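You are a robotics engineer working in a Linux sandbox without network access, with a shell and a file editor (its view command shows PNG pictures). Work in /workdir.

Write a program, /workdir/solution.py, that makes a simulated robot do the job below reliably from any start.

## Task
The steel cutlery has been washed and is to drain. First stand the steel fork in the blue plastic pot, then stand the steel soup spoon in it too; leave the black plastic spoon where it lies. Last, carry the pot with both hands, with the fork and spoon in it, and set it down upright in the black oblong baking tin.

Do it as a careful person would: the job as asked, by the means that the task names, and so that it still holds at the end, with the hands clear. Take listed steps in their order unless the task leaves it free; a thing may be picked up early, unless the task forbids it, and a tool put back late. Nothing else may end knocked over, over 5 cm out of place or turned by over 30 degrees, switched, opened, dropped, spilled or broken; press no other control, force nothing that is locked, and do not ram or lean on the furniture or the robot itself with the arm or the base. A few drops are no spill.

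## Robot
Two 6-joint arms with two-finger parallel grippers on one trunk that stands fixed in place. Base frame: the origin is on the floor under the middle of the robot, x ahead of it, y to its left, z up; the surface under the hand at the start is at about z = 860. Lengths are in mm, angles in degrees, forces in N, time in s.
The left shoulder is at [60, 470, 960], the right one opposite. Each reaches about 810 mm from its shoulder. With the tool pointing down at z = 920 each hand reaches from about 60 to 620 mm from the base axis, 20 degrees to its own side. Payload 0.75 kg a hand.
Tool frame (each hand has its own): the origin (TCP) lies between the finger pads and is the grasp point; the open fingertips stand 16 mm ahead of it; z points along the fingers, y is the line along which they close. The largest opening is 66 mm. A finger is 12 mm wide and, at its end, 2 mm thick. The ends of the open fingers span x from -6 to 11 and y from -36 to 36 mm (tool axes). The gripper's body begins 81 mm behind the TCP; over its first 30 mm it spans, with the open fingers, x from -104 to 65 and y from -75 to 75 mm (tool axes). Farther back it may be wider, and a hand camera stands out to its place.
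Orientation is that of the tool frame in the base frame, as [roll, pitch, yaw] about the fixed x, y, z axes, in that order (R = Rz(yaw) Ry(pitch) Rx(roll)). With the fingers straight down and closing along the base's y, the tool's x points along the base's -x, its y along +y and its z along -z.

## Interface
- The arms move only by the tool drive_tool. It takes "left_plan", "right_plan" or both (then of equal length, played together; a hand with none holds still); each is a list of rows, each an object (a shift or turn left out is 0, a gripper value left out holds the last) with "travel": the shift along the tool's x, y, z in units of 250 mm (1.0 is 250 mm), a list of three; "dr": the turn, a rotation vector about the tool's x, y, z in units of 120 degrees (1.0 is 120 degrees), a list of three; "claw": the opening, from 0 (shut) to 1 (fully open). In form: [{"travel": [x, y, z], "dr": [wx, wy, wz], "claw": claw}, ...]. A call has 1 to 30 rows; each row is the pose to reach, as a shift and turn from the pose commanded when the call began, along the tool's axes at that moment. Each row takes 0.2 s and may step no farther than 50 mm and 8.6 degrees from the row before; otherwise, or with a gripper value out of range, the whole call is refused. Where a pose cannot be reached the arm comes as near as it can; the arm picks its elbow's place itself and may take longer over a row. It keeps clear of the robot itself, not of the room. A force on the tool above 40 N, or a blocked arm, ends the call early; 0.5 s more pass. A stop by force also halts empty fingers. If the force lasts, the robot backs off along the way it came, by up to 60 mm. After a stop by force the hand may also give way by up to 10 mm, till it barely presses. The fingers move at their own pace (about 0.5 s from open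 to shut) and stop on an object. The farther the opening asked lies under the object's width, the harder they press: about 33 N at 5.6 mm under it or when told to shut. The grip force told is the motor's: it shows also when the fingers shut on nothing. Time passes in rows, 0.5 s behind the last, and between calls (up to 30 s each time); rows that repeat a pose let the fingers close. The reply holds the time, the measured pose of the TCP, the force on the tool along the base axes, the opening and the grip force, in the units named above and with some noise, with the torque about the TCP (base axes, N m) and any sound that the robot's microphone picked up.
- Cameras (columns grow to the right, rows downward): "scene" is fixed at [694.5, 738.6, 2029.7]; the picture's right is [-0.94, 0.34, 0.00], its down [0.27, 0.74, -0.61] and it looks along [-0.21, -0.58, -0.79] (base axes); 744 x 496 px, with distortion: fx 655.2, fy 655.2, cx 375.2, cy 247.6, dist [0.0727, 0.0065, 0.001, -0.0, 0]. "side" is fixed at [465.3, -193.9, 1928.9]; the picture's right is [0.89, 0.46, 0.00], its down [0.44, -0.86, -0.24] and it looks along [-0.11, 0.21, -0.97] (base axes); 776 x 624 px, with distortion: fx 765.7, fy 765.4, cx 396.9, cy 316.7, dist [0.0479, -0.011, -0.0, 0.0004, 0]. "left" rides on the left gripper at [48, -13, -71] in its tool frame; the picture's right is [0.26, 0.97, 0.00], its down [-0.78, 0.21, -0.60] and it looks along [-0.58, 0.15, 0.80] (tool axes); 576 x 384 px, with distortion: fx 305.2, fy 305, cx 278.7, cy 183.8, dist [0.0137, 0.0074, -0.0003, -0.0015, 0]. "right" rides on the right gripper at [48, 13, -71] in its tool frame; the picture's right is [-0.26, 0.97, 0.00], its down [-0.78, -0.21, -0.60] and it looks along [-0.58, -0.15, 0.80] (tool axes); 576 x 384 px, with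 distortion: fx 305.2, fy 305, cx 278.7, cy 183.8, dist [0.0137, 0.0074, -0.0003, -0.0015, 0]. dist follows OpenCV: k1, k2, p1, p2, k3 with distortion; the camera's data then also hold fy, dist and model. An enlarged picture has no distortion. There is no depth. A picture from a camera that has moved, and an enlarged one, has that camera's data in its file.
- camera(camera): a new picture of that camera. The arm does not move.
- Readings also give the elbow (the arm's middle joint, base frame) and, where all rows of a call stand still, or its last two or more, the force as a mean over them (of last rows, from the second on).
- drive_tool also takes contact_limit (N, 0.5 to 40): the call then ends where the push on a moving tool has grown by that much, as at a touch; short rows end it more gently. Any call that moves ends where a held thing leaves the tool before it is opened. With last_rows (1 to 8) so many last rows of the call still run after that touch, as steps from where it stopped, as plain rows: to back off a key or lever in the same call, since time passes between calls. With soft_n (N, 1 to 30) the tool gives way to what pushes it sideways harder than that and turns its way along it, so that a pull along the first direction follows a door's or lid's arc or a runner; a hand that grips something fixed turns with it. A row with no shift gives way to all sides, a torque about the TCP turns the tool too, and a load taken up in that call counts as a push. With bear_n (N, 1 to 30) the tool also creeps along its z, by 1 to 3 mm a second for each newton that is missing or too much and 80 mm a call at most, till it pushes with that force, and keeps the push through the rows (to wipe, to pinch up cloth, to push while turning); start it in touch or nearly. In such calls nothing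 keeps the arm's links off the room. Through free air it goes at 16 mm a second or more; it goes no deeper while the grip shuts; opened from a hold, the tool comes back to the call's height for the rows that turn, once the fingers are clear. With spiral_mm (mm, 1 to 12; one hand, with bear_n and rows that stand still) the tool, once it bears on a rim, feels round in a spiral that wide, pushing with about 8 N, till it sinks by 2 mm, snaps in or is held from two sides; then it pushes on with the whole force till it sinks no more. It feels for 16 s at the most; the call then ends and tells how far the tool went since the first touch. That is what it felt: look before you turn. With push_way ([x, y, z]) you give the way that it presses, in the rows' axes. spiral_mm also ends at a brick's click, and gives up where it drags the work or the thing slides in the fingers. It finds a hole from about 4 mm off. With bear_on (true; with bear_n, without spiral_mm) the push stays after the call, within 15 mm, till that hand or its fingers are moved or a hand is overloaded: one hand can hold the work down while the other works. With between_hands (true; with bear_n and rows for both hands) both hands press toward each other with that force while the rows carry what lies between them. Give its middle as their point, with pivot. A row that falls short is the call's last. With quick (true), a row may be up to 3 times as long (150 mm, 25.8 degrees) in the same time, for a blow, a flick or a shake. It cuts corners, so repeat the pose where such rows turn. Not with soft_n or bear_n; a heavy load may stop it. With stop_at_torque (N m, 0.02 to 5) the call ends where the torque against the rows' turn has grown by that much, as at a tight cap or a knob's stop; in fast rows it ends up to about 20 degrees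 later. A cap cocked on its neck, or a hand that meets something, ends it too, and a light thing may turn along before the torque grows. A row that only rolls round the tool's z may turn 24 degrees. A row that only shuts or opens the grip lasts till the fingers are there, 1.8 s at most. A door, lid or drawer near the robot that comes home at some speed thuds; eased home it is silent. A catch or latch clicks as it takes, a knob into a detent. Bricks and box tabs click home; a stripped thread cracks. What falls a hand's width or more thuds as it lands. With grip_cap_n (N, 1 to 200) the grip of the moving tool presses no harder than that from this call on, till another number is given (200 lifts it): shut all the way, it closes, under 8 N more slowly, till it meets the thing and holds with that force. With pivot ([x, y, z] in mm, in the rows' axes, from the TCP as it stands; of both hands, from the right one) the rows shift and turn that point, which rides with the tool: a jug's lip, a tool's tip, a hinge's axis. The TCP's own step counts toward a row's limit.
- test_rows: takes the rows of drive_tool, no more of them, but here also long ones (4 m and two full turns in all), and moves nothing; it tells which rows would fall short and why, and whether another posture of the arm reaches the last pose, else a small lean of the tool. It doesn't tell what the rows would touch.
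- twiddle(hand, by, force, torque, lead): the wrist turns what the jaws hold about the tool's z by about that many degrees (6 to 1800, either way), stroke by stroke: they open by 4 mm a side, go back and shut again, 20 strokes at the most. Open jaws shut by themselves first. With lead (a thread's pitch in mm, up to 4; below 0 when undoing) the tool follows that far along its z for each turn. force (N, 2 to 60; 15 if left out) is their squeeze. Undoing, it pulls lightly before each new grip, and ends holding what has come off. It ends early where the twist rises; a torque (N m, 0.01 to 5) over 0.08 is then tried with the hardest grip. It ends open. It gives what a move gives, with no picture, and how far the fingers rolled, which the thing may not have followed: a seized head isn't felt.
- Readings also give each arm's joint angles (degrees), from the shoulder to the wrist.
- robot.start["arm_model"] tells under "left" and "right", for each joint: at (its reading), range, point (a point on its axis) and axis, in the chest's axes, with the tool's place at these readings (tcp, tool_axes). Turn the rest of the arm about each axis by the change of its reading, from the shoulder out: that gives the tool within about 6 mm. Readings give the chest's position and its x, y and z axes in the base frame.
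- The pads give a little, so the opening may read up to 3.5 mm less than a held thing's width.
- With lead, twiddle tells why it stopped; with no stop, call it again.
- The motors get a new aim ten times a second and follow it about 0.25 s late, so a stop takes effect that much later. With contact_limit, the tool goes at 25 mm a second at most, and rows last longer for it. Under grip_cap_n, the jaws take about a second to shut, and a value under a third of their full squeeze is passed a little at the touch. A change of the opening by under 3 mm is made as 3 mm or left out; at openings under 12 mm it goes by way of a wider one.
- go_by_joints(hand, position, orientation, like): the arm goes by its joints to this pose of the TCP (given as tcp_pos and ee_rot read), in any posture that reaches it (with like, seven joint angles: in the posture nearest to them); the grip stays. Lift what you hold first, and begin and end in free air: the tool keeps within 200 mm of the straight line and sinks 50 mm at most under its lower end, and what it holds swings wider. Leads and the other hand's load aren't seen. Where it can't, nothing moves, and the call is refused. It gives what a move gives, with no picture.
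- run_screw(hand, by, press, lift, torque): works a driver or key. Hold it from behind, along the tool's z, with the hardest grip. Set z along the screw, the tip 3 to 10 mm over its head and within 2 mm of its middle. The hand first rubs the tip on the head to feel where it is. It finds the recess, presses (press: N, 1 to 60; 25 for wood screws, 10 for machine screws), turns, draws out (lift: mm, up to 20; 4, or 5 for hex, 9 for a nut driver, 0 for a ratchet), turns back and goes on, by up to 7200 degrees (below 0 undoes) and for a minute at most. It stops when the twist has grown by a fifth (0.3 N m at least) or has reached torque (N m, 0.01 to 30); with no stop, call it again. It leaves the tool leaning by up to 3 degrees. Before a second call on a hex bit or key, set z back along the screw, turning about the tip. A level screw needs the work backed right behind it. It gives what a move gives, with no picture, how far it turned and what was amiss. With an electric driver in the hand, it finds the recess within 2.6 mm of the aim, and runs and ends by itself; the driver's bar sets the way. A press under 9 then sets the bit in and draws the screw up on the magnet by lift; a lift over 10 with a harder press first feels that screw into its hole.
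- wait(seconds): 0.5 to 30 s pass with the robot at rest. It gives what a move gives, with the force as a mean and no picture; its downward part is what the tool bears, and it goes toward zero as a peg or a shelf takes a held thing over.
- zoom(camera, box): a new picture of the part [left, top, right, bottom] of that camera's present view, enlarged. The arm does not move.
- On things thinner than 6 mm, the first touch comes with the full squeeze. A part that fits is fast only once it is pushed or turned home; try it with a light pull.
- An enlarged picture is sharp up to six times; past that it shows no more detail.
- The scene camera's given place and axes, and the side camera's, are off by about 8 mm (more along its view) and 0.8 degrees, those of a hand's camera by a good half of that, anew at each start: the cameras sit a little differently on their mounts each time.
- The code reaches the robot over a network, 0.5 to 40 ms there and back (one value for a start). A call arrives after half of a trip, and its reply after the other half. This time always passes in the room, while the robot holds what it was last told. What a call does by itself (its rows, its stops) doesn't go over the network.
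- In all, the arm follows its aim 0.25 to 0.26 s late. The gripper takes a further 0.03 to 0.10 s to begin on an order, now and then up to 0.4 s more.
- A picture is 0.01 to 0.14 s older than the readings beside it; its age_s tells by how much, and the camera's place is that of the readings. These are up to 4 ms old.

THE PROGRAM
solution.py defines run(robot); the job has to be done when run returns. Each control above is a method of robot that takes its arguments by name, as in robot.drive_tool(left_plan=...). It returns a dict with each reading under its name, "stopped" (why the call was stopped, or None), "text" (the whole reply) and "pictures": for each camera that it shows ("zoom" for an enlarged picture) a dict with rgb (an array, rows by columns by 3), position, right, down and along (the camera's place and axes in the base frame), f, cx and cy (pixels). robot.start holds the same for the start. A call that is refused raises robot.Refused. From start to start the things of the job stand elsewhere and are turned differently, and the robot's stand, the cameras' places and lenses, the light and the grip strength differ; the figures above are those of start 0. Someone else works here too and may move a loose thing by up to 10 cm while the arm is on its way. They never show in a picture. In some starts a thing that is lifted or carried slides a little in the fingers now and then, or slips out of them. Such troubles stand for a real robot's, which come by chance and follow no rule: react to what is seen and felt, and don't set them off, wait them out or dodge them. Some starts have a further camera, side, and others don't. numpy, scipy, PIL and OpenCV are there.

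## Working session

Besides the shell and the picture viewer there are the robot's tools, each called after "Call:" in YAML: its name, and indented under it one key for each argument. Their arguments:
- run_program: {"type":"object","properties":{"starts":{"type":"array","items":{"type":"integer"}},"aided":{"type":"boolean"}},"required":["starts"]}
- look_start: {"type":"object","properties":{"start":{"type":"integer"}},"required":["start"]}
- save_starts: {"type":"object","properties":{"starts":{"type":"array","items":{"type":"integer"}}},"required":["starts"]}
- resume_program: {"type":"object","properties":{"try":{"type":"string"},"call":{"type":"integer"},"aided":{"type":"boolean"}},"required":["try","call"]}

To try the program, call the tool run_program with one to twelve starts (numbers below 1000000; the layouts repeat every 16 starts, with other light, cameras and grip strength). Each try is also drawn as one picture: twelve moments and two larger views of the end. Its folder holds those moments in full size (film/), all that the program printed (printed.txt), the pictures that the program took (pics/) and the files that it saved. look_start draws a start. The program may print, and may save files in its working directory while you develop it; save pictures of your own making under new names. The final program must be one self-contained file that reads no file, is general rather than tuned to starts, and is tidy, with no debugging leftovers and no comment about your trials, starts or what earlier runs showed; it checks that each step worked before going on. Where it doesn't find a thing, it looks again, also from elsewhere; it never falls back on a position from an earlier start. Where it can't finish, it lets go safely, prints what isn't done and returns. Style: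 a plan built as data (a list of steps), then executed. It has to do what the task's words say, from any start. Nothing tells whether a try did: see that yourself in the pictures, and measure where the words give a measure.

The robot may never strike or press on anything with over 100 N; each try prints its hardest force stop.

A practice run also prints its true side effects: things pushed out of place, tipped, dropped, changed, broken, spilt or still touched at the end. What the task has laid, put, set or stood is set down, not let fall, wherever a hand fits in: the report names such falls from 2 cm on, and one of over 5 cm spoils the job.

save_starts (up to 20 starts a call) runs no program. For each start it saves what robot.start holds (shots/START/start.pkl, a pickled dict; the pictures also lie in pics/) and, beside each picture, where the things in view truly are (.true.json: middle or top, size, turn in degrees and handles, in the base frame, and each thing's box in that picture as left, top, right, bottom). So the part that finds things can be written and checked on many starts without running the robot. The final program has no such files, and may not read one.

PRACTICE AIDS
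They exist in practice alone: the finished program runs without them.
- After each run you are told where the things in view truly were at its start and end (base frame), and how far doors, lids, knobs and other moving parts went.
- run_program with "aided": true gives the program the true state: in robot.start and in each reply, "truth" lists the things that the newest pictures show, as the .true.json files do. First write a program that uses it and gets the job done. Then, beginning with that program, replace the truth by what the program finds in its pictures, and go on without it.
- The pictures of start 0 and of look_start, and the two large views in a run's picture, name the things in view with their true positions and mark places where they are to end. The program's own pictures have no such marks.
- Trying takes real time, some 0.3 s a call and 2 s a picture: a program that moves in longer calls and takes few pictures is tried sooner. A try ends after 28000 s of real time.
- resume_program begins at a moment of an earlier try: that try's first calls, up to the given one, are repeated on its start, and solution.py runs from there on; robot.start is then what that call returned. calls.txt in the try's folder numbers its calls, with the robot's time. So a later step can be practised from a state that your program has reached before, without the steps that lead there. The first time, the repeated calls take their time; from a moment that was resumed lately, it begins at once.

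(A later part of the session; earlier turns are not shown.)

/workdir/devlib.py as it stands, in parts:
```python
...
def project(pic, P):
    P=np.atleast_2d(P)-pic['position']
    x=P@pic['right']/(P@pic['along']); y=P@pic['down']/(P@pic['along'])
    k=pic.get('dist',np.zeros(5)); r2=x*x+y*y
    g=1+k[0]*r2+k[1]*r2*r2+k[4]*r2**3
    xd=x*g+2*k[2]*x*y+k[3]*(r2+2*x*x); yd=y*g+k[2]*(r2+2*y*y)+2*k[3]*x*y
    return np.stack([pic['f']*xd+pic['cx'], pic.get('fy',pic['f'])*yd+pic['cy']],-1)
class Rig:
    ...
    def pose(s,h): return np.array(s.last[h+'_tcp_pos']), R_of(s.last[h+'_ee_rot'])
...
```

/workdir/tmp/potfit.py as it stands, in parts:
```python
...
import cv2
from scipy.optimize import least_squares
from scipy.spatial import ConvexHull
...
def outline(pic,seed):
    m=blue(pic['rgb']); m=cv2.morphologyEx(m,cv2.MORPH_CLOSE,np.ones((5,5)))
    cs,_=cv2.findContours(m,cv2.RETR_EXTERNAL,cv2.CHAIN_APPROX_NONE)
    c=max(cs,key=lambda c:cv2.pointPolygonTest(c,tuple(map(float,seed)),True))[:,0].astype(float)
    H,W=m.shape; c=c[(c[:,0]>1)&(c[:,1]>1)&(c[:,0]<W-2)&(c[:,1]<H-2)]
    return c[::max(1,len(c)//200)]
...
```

View /workdir/tmp/a.png

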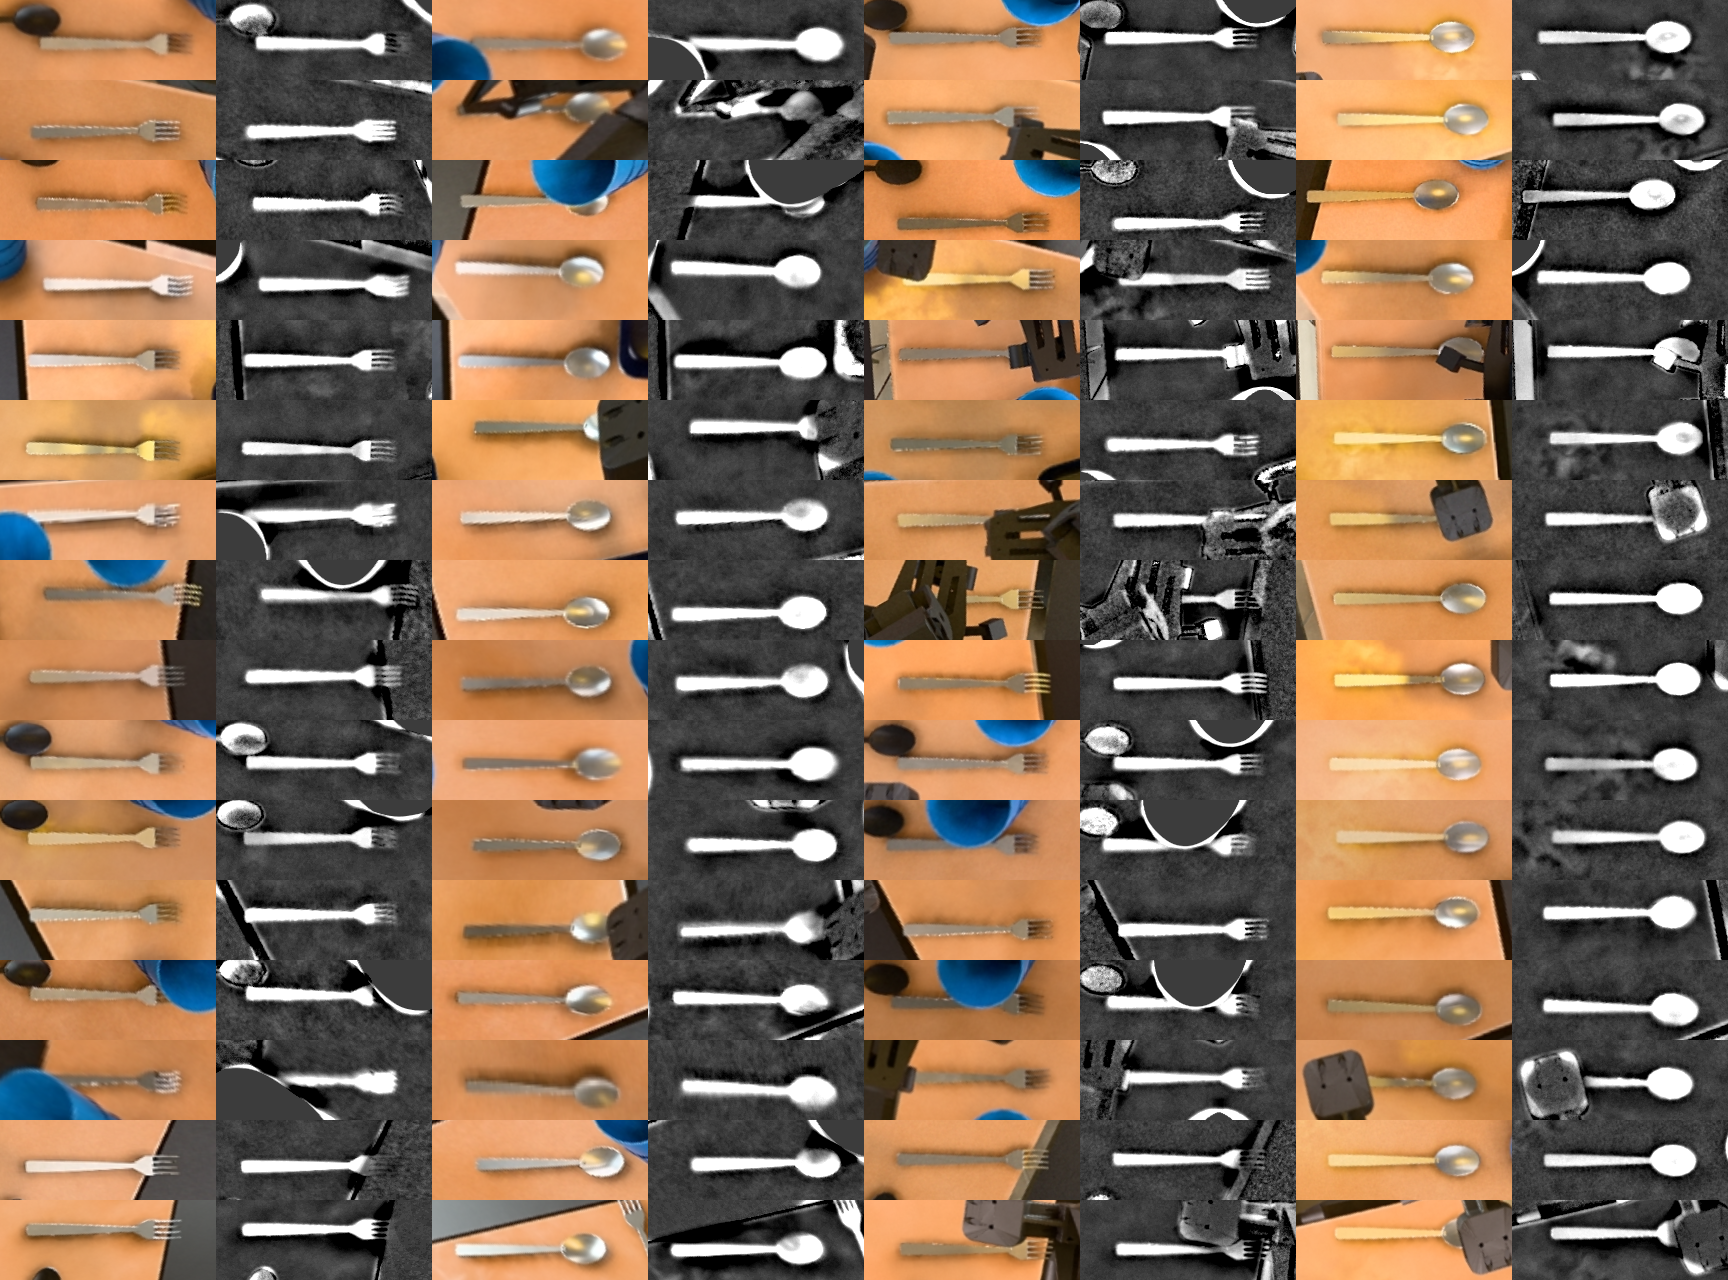

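```bash
cd /workdir; mkdir -p src; cat > src/a_head.py <<'E'
"""Stand the steel fork and the steel soup spoon in the blue pot, then carry the pot
with both hands into the baking tin.

The fixed cameras tell roughly where things are.  Every touch is then aimed with the
hand's own camera, because only that shares the errors of the arm's readings.
Lengths are in mm, angles in degrees, forces in N.
"""
from dataclasses import dataclass, field, replace
from itertools import product

import cv2
import numpy as np
from scipy.optimize import least_squares
from scipy.spatial import ConvexHull
from scipy.spatial.transform import Rotation

COUNTER_Z = 860.0
WORK_AREA = (150.0, 780.0, -480.0, 520.0)      # x from, x to, y from, y to
HANDS = ("left", "right")
UP = np.array([0.0, 0.0, 1.0])

PIECE_LENGTH = 190.0
PIECE_TOP = 5.0                                # a lying handle's upper face over the counter
POT_HEIGHT = 115.0
POT_FLOOR = 7.0
POT_PROFILE = ((0.0, 39.8), (23.0, 43.0), (46.0, 45.3), (69.0, 46.8), (92.0, 47.7), (115.0, 47.5))
POT_RADIUS = 48.0
TIN_HALF = np.array([150.0, 120.0])
TIN_HEIGHT = 35.0
FINGERTIP = 16.0                               # ahead of the TCP
FULL_GAP = 66.0


class Setback(Exception):
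    """A step did not work out as planned; it may be tried again."""


# ---------------------------------------------------------------- geometry

def turn(*rotvec):
    return Rotation.from_rotvec(np.radians(rotvec)).as_matrix()


def turn_of(matrix):
    return np.degrees(Rotation.from_matrix(matrix).as_rotvec())


def level(heading):
    """The level unit vector with this heading."""
    return np.array([np.cos(np.radians(heading)), np.sin(np.radians(heading)), 0.0])


def heading_of(vector):
    return float(np.degrees(np.arctan2(vector[1], vector[0])))


def wrapped(angle):
    return (angle + 180.0) % 360.0 - 180.0


def norm(vector, axis=-1):
    return np.linalg.norm(vector, axis=axis)


@dataclass
class Pose:
    at: np.ndarray
    axes: np.ndarray = field(default_factory=lambda: np.eye(3))

    def place(self, points):
        return np.asarray(points, float) @ self.axes.T + self.at

    def then(self, other):
        return Pose(self.place(other.at), self.axes @ other.axes)

    def inverse(self):
        return Pose(-self.at @ self.axes, self.axes.T)

    def shifted(self, shift):
        return Pose(self.at + shift, self.axes)

    def toward(self, other, share):
        swing = turn(*turn_of(other.axes @ self.axes.T) * share)
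        return Pose(self.at + (other.at - self.at) * share, swing @ self.axes)

    @property
    def heading(self):
        return heading_of(self.axes[:, 0])

    @property
    def tilt(self):
        return float(np.degrees(np.arccos(np.clip(self.axes[2, 2], -1.0, 1.0))))


def on_counter(x, y, heading=0.0, height=0.0):
    return Pose(np.array([x, y, COUNTER_Z + height]), turn(0, 0, heading))


def ring(radius, height, count=36):
    angles = np.linspace(0, 2 * np.pi, count, endpoint=False)
    return np.stack([radius * np.cos(angles), radius * np.sin(angles), np.full(count, height)], 1)


def rounded_box(half, corner, height):
    circle = ring(corner, height, 24) @ turn(0, 0, 7.5).T
    return circle + np.sign(circle) * [*(half - corner), 0.0]


def mirrored(side):
    """A closed flat outline, anticlockwise, from the half of it that has y > 0."""
    side = np.asarray(side, float)
    return np.pad(np.vstack([side * [1, -1], side[::-1]]), ((0, 0), (0, 1)))


def bowl(middle, length, width):
    angles = np.radians(np.linspace(168, 6, 14))
    return list(zip(middle + length * np.cos(angles), width * np.sin(angles)))


# A piece of cutlery has its origin at the end of its handle and its x toward its head.
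HANDLE = [(0, 5.0), (2.5, 7.3), (38, 7.3), (134, 3.2)]
OUTLINES = {
    "fork": mirrored(HANDLE + [(150.5, 12.3), (159, 12.3), (190, 11.3)]),
    "spoon": mirrored(HANDLE + bowl(162, 28, 19.2)),
    "black spoon": mirrored(HANDLE + bowl(170, 30, 20.5)),
}
TINES_FROM = 159.0
# The pot and the tin have their origin in the middle of their foot.
POT_BODY = np.vstack([ring(radius, height) for height, radius in POT_PROFILE])
TIN_BODY = np.vstack([rounded_box(TIN_HALF, 25.0, TIN_HEIGHT), rounded_box(TIN_HALF - 4, 21.0, 2.0)])
# x from, x to, y from and y to (both beyond the pad) and z of sections through a finger.
FINGER_SECTIONS = ((-6.0, 6.0, 0.0, 2.0, 16.0), (-25.5, 17.0, 4.5, 26.0, -38.0), (-29.0, 29.0, 5.5, 27.0, -55.0))


def finger_body(side, gap, sections=FINGER_SECTIONS):
    return np.array([(x, side * (gap / 2 + y), z) for *spans, z in sections
                     for x in spans[:2] for y in spans[2:]])

E
cat > src/b_vision.py <<'E'

# ---------------------------------------------------------------- vision

class View:
    """A picture together with the geometry of its camera."""

    def __init__(self, picture):
        self.rgb = np.asarray(picture["rgb"], np.float32)
        self.eye = np.array(picture["position"], float)
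        self.axes = np.array([picture["right"], picture["down"], picture["along"]], float)
        self.focal = np.array([picture["f"], picture.get("fy", picture["f"])], float)
        self.middle = np.array([picture["cx"], picture["cy"]], float)
        self.dist = np.array(picture.get("dist", np.zeros(5)), float)
        self.clear = np.ones(self.rgb.shape[:2], np.float32)
        self.logs = np.log(cv2.GaussianBlur(self.rgb, (0, 0), 0.7) + 10.0)

    def project(self, points):
        local = (np.asarray(points, float) - self.eye) @ self.axes.T
        flat = np.clip(local[..., :2] / np.maximum(local[..., 2:], 1.0), -4.0, 4.0)
        x, y = flat[..., 0], flat[..., 1]
        k1, k2, p1, p2, k3 = self.dist
        r2 = np.minimum(x * x + y * y, 2.0)
        gain = 1 + r2 * (k1 + r2 * (k2 + r2 * k3))
        bent = np.stack([x * gain + 2 * p1 * x * y + p2 * (r2 + 2 * x * x),
                         y * gain + 2 * p2 * x * y + p1 * (r2 + 2 * y * y)], -1)
        return bent * self.focal + self.middle

    def at_height(self, pixel, z):
        """Where the ray of a pixel meets the level plane at z."""
        flat = cv2.undistortPoints(np.array([[(pixel - self.middle) / self.focal]]), np.eye(3), self.dist)
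        ray = np.append(flat.ravel(), 1.0) @ self.axes
        return self.eye + ray * (z - self.eye[2]) / ray[2]

    def scale_at(self, point):
        """Pixels to a millimetre at this point."""
        return self.focal[0] / max((point - self.eye) @ self.axes[2], 30.0)

    def silhouette(self, points):
        mask = np.zeros(self.clear.shape, np.uint8)
        cv2.fillConvexPoly(mask, cv2.convexHull(np.round(self.project(points)).astype(np.int32)), 1)
        return mask

    def hide(self, points, margin):
        """Leave out of account what a convex body covers, and so many pixels round it."""
        size = 2 * int(margin) + 1
        self.clear[cv2.dilate(self.silhouette(points), np.ones((size, size), np.uint8)) > 0] = 0.0

    def without(self, points, margin):
        twin = copy(self)
        twin.clear = self.clear.copy()
        twin.hide(points, margin)
        return twin


def sample(image, pixels):
    pixels = np.asarray(pixels, np.float32)
    return cv2.remap(image, pixels[..., 0], pixels[..., 1], cv2.INTER_LINEAR)


def is_blue(rgb):
    red, green, blue = np.moveaxis(rgb, -1, 0)
    return (blue > 1.45 * red + 12) & (green > 0.3 * blue) & (blue > 0.95 * green) & (blue > 40)


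def is_orange(rgb):
    red, green, blue = np.moveaxis(rgb, -1, 0)
    return (red > 70) & (green < 0.84 * red) & (green > 0.42 * red) & (blue < 0.88 * green)


# How much an edge looks like that of a thing, from the logarithms of the colours on its two sides.

def pot_edge(inside, outside):
    step = inside - outside
    bluer = (step[..., 2] - step[..., 0]) * (outside[..., 2] - outside[..., 0] < 0.45)
    return np.clip(bluer, 0.0, None) * (inside[..., 2] > inside[..., 0] - 0.05)


def dark_edge(inside, outside):
    return np.clip(outside[..., 0] - inside[..., 0], 0.0, None) * (inside[..., 0] < 4.95)


def steel_edge(inside, outside):
    step = inside - outside
    on_orange = outside[..., 0] - outside[..., 1] > 0.14
    return np.where(on_orange, np.clip(4.0 * (step[..., 1] - step[..., 0]), 0.0, None), 0.4 * norm(step))


def border_points(view, pose, corners, count):
    """Points spread along a closed outline, in the thing's axes, each with a second one a little on."""
    ends = np.roll(corners, -1, 0)
    lengths = np.sqrt(norm(view.project(pose.place(ends)) - view.project(pose.place(corners)))
                      * norm(ends - corners))
    reached = np.cumsum(lengths)
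    marks = (np.arange(count) + 0.5) / count * reached[-1]
    edge = np.searchsorted(reached, marks)
    along = (ends - corners)[edge]
    points = ends[edge] - along * ((reached[edge] - marks) / lengths[edge])[:, None]
    return points, points + along / norm(along)[:, None] * 0.1


def body_border(body, count=160):
    def border(view, pose):
        return border_points(view, pose, body[ConvexHull(view.project(pose.place(body))).vertices], count)
    return border


def piece_border(kind):
    def border(view, pose):
        corners = OUTLINES[kind]
        if (view.eye - pose.at) @ pose.axes[:, 2] > 0:
            corners = corners[::-1]
        return border_points(view, pose, corners, 220)
    return border


def edge_profiles(view, pose, border, edge, reach):
    """The strength of the edge at each pixel step across a thing's border."""
    points, onward = border(view, pose)
    pixels = view.project(pose.place(points))
    along = view.project(pose.place(onward)) - pixels
    outward = along[:, ::-1] * [1, -1] / (norm(along)[:, None] + 1e-9)
    steps = np.arange(-reach - 2, reach + 3)
    lines = pixels[:, None] + steps[:, None] * outward[:, None]
    colours, clear = sample(view.logs, lines), sample(view.clear, lines) > 0.99
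    strength = edge(colours[:, :-4], colours[:, 4:]) + edge(colours[:, 1:-3], colours[:, 3:-1])
    clear = clear[:, :-4] & clear[:, 4:]
    return points, pixels, outward, strength * clear, clear[:, reach]


@dataclass
class Fit:
    pose: Pose
    seen: float          # the share of the border that is in clear view
    support: float       # the share of that where the picture has its edge

    def good(self, seen=0.35, support=0.6):
        return self.seen >= seen and self.support >= support


def fit_outline(view, guess, border, edge, spread, reaches, pivot=(0.0, 0.0, 0.0), start=None):
    """Fit a thing's border to the edges in a picture.

    spread: how far it may be from the guess, along and about its own axes at the pivot.
    reaches: how far to seek the edges in each round, in mm.
    """
    spread, pivot = np.array(spread, float), np.array(pivot, float)

    def posed(change):
        swing = turn(*change[3:] * spread[3:])
        return guess.then(Pose(pivot + change[:3] * spread[:3] - swing @ pivot, swing))

    change = np.zeros(6)
    scale = view.scale_at(guess.place(pivot))
    for reach_mm in reaches:
        reach = max(int(round(reach_mm * scale)), 3)
        points, pixels, outward, strength, clear = edge_profiles(view, posed(change), border, edge, reach)
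        steps = np.arange(-reach, reach + 1)
        best = np.argmax(strength / (1 + (steps / reach) ** 2), 1)
        found = strength[np.arange(len(best)), best] > 0.3
        if found.sum() < 12:
            return Fit(guess, float(clear.mean()), 0.0)
        weights = strength[found] ** 2 * (np.abs(np.arange(len(steps)) - best[found, None]) <= 1)
        targets = pixels[found] + outward[found] * (weights @ steps / weights.sum(1))[:, None]

        def misses(change):
            gaps = view.project(posed(change).place(points[found])) - targets
            return (gaps * outward[found]).sum(1)

        def costs(change, slack=max(reach / 4, 1.0)):
            miss = misses(change) / slack
            return np.append(0.8 * np.sign(miss) * np.sqrt(np.log1p(miss * miss)), change)

        change = least_squares(costs, change, max_nfev=15).x
    close = np.abs(misses(change)) < max(1.6, 0.9 * scale)
    return Fit(posed(change), float(clear.mean()), float((close & clear[found]).sum() / max(clear.sum(), 1)))


class Overhead:
    """What a view shows of a level plane, as a map with x down its rows and y along its columns."""

    def __init__(self, view, area, height, pitch):
        self.corner, self.pitch, self.height = np.array(area[::2]), pitch, height
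        x, y = np.meshgrid(np.arange(*area[:2], pitch), np.arange(*area[2:], pitch), indexing="ij")
        pixels = view.project(np.stack([x, y, np.full_like(x, COUNTER_Z + height)], -1))
        self.rgb = sample(cv2.GaussianBlur(view.rgb, (0, 0), 0.7), pixels)
        self.clear = (sample(view.clear, pixels) > 0.99) & ~is_blue(self.rgb)

    def classes(self):
        """Maps of what is steel and of what is black: 1 where it is, -1 where it isn't, 0 where unknown."""
        logs = np.log(self.rgb + 8.0)
        tones = np.dstack([logs[..., 1] - logs[..., 0], logs[..., 1]])
        bare = counter = is_orange(self.rgb) & self.clear
        if counter.sum() < 100:
            return np.zeros(bare.shape, np.float32), np.zeros(bare.shape, np.float32)
        for width in (25.0, 12.0, 8.0):
            weight = bare.astype(np.float32)[..., None]
            total = cv2.GaussianBlur(np.dstack([tones * weight, weight]), (0, 0), width / self.pitch)
            usual = (total[..., :2] + 1e-3 * np.median(tones[counter], 0)) / (total[..., 2:] + 1e-3)
            paler, brighter = np.moveaxis(tones - usual, -1, 0)
            bare = counter & (paler < 0.04)
        dark = np.clip((-0.62 - brighter) / 0.25, 0.0, 1.0)
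        steel = np.clip((paler - 0.03) / 0.05, 0.0, 1.0) * (1 - dark)
        return tuple(((2 * share - 1) * self.clear).astype(np.float32) for share in (steel, dark))

    def search(self, evidence, outline, surround, headings, keep=1):
        """The best places of a flat outline: evidence within it and none around.  Scores reach 1."""
        middle = (outline.max(0) + outline.min(0)) / 2
        half = int((norm(outline - middle).max() + surround) / self.pitch) + 2
        shape = [cv2.getOptimalDFTSize(size + half + 1) for size in np.maximum(evidence.shape, half)]
        spectrum = rfft2(evidence, shape)
        best = np.full(evidence.shape, -1.0, np.float32)
        best_heading = np.zeros(evidence.shape, np.float32)
        for heading in headings:
            corners = ((outline - middle) @ turn(0, 0, heading).T)[:, 1::-1] / self.pitch + half
            inside = np.zeros((2 * half + 1,) * 2, np.uint8)
            cv2.fillPoly(inside, [np.round(corners * 16).astype(np.int32)], 1, shift=4)
            around = (cv2.distanceTransform(1 - inside, cv2.DIST_L2, 3) * self.pitch < surround) & (inside == 0)
            kernel = (inside / inside.sum() - around / around.sum()).astype(np.float32) / 2
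            score = irfft2(spectrum * rfft2(kernel[::-1, ::-1], shape), shape)
            score = score[half:half + best.shape[0], half:half + best.shape[1]]
            best_heading[score > best] = heading
            best = np.maximum(best, score)
        places = []
        for _ in range(keep):
            cell = np.unravel_index(best.argmax(), best.shape)
            centre = on_counter(*self.corner + np.array(cell) * self.pitch, best_heading[cell], self.height)
            places.append((float(best[cell]), centre.then(Pose(-middle * [1, 1, 0]))))
            cv2.circle(best, (int(cell[1]), int(cell[0])), int(25 / self.pitch), -1.0, -1)
        return places


def area_round(point, half):
    return point[0] - half, point[0] + half, point[1] - half, point[1] + half


def middle_of(piece):
    return piece.place([PIECE_LENGTH / 2, 0, 0])


def spot_pot(view, area=WORK_AREA):
    """Roughly where the pot stands: the blue patch over the counter that is nearest to its size."""
    mask = cv2.morphologyEx((is_blue(view.rgb) * view.clear).astype(np.uint8), cv2.MORPH_CLOSE,
                            np.ones((7, 7), np.uint8))
    count, _, stats, centres = cv2.connectedComponentsWithStats(mask)
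    places = []
    for size, centre in zip(stats[1:, cv2.CC_STAT_AREA], centres[1:]):
        x, y, _ = view.at_height(centre, COUNTER_Z + 0.58 * POT_HEIGHT)
        if size > 80 and area[0] < x < area[1] and area[2] < y < area[3]:
            pot = on_counter(x, y)
            share = size / max((view.silhouette(pot.place(POT_BODY)) * view.clear).sum(), 1)
            places.append((min(share, 1 / share), pot))
    share, pot = max(places, key=lambda place: place[0], default=(0.0, None))
    return pot if share > 0.3 else None


def fit_pot(view, guess, spread=(30, 30, 6, 1, 1, 0.01), reaches=(20, 12, 6, 3, 2)):
    return fit_outline(view, guess, body_border(POT_BODY), pot_edge, spread, reaches, (0, 0, POT_HEIGHT / 2))


def fit_tin(view, guess, reaches=(14, 8, 4, 3)):
    return fit_outline(view, guess, body_border(TIN_BODY, 240), dark_edge, (20, 20, 6, 0.5, 0.5, 6), reaches)


def find_tin(view):
    overhead = Overhead(view, (WORK_AREA[0], WORK_AREA[1] + 80, *WORK_AREA[2:]), 0.7 * TIN_HEIGHT, 4.0)
    other = np.where(is_orange(overhead.rgb) & (overhead.rgb[..., 0] > 130), -1.0, 1.0) * overhead.clear
    rim = rounded_box(TIN_HALF, 25.0, 0.0)
    score, tin = overhead.search(other.astype(np.float32), rim, 24.0, range(0, 180, 3))[0]
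    fit = fit_tin(view, on_counter(*tin.at[:2], tin.heading))
    return fit.pose if score > 0.4 and fit.good(0.4, 0.5) else None


def find_pieces(view, kinds, area=WORK_AREA, pitch=1.5):
    """Scored places of the kinds of cutlery named, best first."""
    overhead = Overhead(view, area, PIECE_TOP, pitch)
    steel, black = overhead.classes()
    return {kind: overhead.search(black if kind == "black spoon" else steel, OUTLINES[kind], 9.0,
                                  range(0, 360, 3), keep=3) for kind in kinds}


def fit_fingers(view, tool, gap):
    """How far the fingertips lie from where the hand camera's given place would have them."""
    def border(view, pose):
        parts = [body_border(finger_body(side, gap, FINGER_SECTIONS[:2]), 300)(view, pose) for side in (-1, 1)]
        points, onward = (np.vstack(part) for part in zip(*parts))
        return points[points[:, 2] > -8], onward[points[:, 2] > -8]
    return fit_outline(view, tool, border, dark_edge, (5, 5, 5, 0.4, 0.4, 0.4), (9, 5, 2, 1, 1), (0, 0, FINGERTIP))

E
sed -i 's/^from dataclasses import/from copy import copy\nfrom dataclasses import/; s/^from scipy.optimize import/from scipy.fft import irfft2, rfft2\nfrom scipy.optimize import/' src/a_head.py
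cat > tmp/tv.py <<'E'
import sys,pickle,json,time; sys.path.insert(0,'.')
exec(open('src/a_head.py').read()+open('src/b_vision.py').read())
np.set_printoptions(precision=1,suppress=True,linewidth=170)
def truths(s):
    t={}
    for c in ['scene','side','left','right']:
        for th in json.load(open(f'shots/{s}/pics/000_{c}.true.json'))['things']: t[th['name']]=th
    return t
NM={'fork':'fork','spoon':'soup spoon','black spoon':'salad spoon'}
if __name__=='__main__':
  for s in range(16):
    d=pickle.load(open(f'shots/{s}/start.pkl','rb')); t=truths(s)
    for cam in ('scene','side'):
        t0=time.time(); v=View(d['pictures'][cam]); o=f'{s} {cam} '
        p=spot_pot(v)
        if p:
            f=fit_pot(v,p); o+=f"pot {f.pose.at-[*t['cutlery pot']['centre'][:2],860]} {f.support:.2f} "; v=v.without(f.pose.place(POT_BODY),2)
        tin=find_tin(v)
        o+=f"tin {tin.at-[*t['pie tin']['centre'][:2],860]} {(tin.heading-t['pie tin']['yaw']+90)%180-90:.0f} " if tin else 'NO TIN '
        r=find_pieces(v,OUTLINES)
        for k in r:
            sc,P=r[k][0]; T=t[NM[k]]
            o+=f"| {k[:2]} {sc:.2f} ({r[k][1][0]:.2f}) {(middle_of(P)-T['centre'])[:2].round()} {wrapped(P.heading-T['yaw']):.0f}"
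        print(o,f'{time.time()-t0:.1f}s')
E
python3 tmp/tv.py
```

```text
0 scene pot [ -9.7 -20.7 -17.6] 1.00 tin [ -9.3 -29.1 -32.9] 0 | fo 0.67 (0.66) [304. -16.] -81| sp 0.75 (0.59) [ -7. -12.] -2| bl 0.51 (0.48) [-132.   17.] -177 1.7s
0 side pot [ 4.   8.5 -4.4] 1.00 tin [ 4.6  8.5 -3. ] -0 | fo 0.79 (0.76) [  80. -316.] -6| sp 0.91 (0.65) [5. 6.] 1| bl 0.72 (0.50) [ 3. 13.] 0 1.8s
1 scene pot [ 15.5 -16.1 -21.9] 1.00 tin [ 15.2  -6.2 -19.4] 0 | fo 0.84 (0.58) [15. -4.] 0| sp 0.79 (0.51) [ 11. 354.] -151| bl 0.44 (0.43) [  36. -634.] 12 1.8s
1 side pot [ -2.1  -9.3 -10.5] 1.00 tin [ -0.2  -8.2 -20.1] -0 | fo 0.77 (0.76) [   2. -360.] 150| sp 0.88 (0.74) [ -1. -10.] -1| bl 0.42 (0.41) [  3. -19.] -177 1.5s
2 scene pot [-15.8 -10.  -18.4] 0.97 tin [-15.4 -11.6 -23. ] -0 | fo 0.70 (0.62) [-4.  0.] -1| sp 0.64 (0.53) [ -2. 236.] -105| bl 0.62 (0.48) [-4. -2.] 0 1.5s
2 side pot [-27.9   0.3  -5.1] 1.00 tin [-19.6   1.3 -14.9] 0 | fo 0.74 (0.73) [ -34. -242.] 104| sp 0.86 (0.66) [-27.  -1.] 0| bl 0.80 (0.61) [-30.   4.] 0 1.4s
3 scene pot [-11.6  10.  -17.6] 0.97 tin [-10.5   4.7 -22.8] -1 | fo 0.81 (0.67) [ 3. 11.] -2| sp 0.77 (0.76) [-56. 328.] 140| bl 0.46 (0.44) [ 236. -467.] 81 1.5s
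3 side pot [ -6.    2.1 -13.1] 0.92 tin [ -3.5   3.5 -19.5] -0 | fo 0.79 (0.71) [-3.  6.] 1| sp 0.86 (0.72) [-4.  8.] -1| bl 0.49 (0.49) [-194.    8.] -3 1.4s
4 scene pot [-10.2  -4.4 -12.4] 1.00 tin [ -7.4  -4.1 -11.7] 0 | fo 0.74 (0.67) [-8.  0.] 1| sp 0.81 (0.65) [-8. -2.] -1| bl 0.48 (0.47) [-131. -164.] -180 1.5s
4 side pot [ 5.9  9.7 -9. ] 1.00 tin [  9.5  10.3 -16.6] 0 | fo 0.74 (0.68) [   8. -300.] 4| sp 0.72 (0.62) [ 4. 10.] -1| bl 0.56 (0.51) [ -36. -711.] 129 1.4s
5 scene pot [-10.   -8.5   1.6] 1.00 tin [-10.3 -18.1  -8.4] -1 | fo 0.74 (0.70) [-12.  -9.] -0| sp 0.66 (0.59) [ 45. 378.] 174| bl 0.50 (0.41) [-136. -150.] -180 1.4s
5 side pot [-9.2 -1.8 -3.4] 1.00 tin [ -9.4   0.8 -18.8] 0 | fo 0.86 (0.74) [-12.  -3.] -0| sp 0.88 (0.78) [-6. -1.] 0| bl 0.75 (0.52) [-9.  4.] 0 1.6s
6 scene pot [-16.6  -3.4 -15.2] 1.00 NO TIN | fo 0.72 (0.69) [  96. -330.] -8| sp 0.81 (0.70) [-5. -5.] 0| bl 0.60 (0.57) [-6. -0.] 0 1.5s
6 side pot [-0.9  3.1 -7.6] 1.00 tin [ -1.    2.6 -15.5] -0 | fo 0.64 (0.61) [  99. -333.] -11| sp 0.63 (0.59) [-2. -3.] 0| bl 0.60 (0.53) [ 0. 10.] 0 1.7s
7 scene pot [-15.5  -8.2  -4.4] 1.00 NO TIN | fo 0.71 (0.69) [-16.  -9.] -0| sp 0.81 (0.67) [-13. -14.] 0| bl 0.72 (0.47) [-16.  -2.] 0 1.6s
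7 side pot [  6.9  -0.9 -13.9] 1.00 tin [  7.8   0.3 -13.6] 0 | fo 0.79 (0.54) [  44. -339.] 156| sp 0.93 (0.49) [7. 1.] 0| bl 0.49 (0.45) [ 6. 12.] 0 1.5s
8 scene pot [ -5.5  -8.1 -14.8] 1.00 tin [ 1.5 -4.1 -8.9] -0 | fo 0.74 (0.68) [ 3. -6.] 1| sp 0.80 (0.70) [ 2. -5.] 2| bl 0.62 (0.58) [ 2. -0.] 0 1.5s
8 side pot [ -1.7   9.5 -16.9] 0.91 tin [ -2.6   9.5 -16.7] -0 | fo 0.87 (0.75) [-2.  4.] 1| sp 0.87 (0.79) [-0.  5.] 2| bl 0.59 (0.46) [-4.  7.] 3 1.3s
9 scene pot [-3.8 -4.4 -9. ] 1.00 tin [-1.6 -5.4 -9.4] -1 | fo 0.71 (0.68) [  69. -350.] -6| sp 0.81 (0.61) [-6. -2.] -1| bl 0.53 (0.53) [-132. -114.] 0 1.3s
9 side pot [ -5.6   1.8 -10.9] 1.00 tin [ -4.8   1.1 -15.5] -1 | fo 0.75 (0.72) [  70. -346.] -6| sp 0.89 (0.61) [-5. -0.] -1| bl 0.67 (0.54) [-4.  1.] 0 1.4s
10 scene pot [ 3.3  2.9 -8.6] 1.00 tin [  5.5   4.7 -12.1] 1 | fo 0.70 (0.69) [ 3. 10.] 0| sp 0.82 (0.60) [5. 7.] 1| bl 0.54 (0.52) [-136. -192.] 0 1.5s
10 side pot [-5.8 12.5 -4.1] 1.00 tin [-4.2 13.1 -9.9] 0 | fo 0.76 (0.60) [ 118. -278.] -177| sp 0.87 (0.52) [-6. 10.] 1| bl 0.71 (0.52) [-6. 16.] 0 1.3s
11 scene pot [-0.6  3.2 -8.2] 1.00 tin [ -0.4  -8.2 -32.2] 1 | fo 0.71 (0.69) [ 466. -130.] 121| sp 0.75 (0.60) [ 7. 11.] 2| bl 0.54 (0.53) [-157.  -15.] -177 1.5s
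11 side pot [ -4.5 -10.5 -11.3] 1.00 tin [ -4.3  -9.5 -22.1] 0 | fo 0.73 (0.70) [  32. -398.] -164| sp 0.84 (0.60) [  1. -10.] -1| bl 0.71 (0.53) [  0. -10.] 0 1.3s
12 scene pot [ -3.3  -7.3 -19.6] 1.00 tin [ -0.7  -9.2 -21.9] -1 | fo 0.67 (0.63) [ -16. -286.] -21| sp 0.79 (0.59) [5. 8.] -2| bl 0.50 (0.49) [-118. -556.] -3 1.5s
12 side pot [-3.9  5.4 -1.9] 1.00 tin [-0.9  1.9 -5.8] -1 | fo 0.72 (0.51) [ -32. -290.] -24| sp 0.86 (0.52) [-9.  2.] -2| bl 0.78 (0.48) [-2. 11.] 0 1.4s
13 scene pot [-16.7   3.1  -7.2] 1.00 tin [-14.5   1.6 -13.9] 0 | fo 0.62 (0.57) [  -8. -340.] -115| sp 0.73 (0.58) [-11.   1.] -1| bl 0.55 (0.46) [-0.  3.] -3 1.5s
13 side pot [ -1.    5.9 -16.6] 1.00 tin [  0.2   2.9 -15.4] -0 | fo 0.64 (0.54) [-2.  3.] -1| sp 0.64 (0.55) [-2.  4.] -1| bl 0.45 (0.42) [ 289. -452.] 87 1.6s
14 scene pot [ -0.7   6.5 -11.3] 0.99 NO TIN | fo 0.69 (0.68) [ 7. 11.] 1| sp 0.80 (0.65) [8. 9.] 2| bl 0.57 (0.53) [ 141. -312.] 18 1.6s
14 side pot [ -0.1   1.7 -11.5] 1.00 tin [  1.5   2.  -16.1] 0 | fo 0.79 (0.77) [ 1. -1.] 1| sp 0.90 (0.74) [1. 0.] -1| bl 0.44 (0.41) [ 274. -425.] 105 1.7s
15 scene pot [  2.3 -21.3 -10.9] 1.00 tin [  1.5 -25.8 -17.9] 1 | fo 0.76 (0.75) [ 11. -12.] 1| sp 0.87 (0.72) [ 10. -13.] 1| bl 0.38 (0.37) [-135.    1.] -174 1.4s
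15 side pot [ -7.2   9.9 -16.2] 1.00 tin [ -7.6   9.8 -18.6] -0 | fo 0.67 (0.61) [ -54. -143.] -113| sp 0.76 (0.59) [-7.  8.] 1| bl 0.66 (0.56) [-8. 16.] 0 1.5s
```

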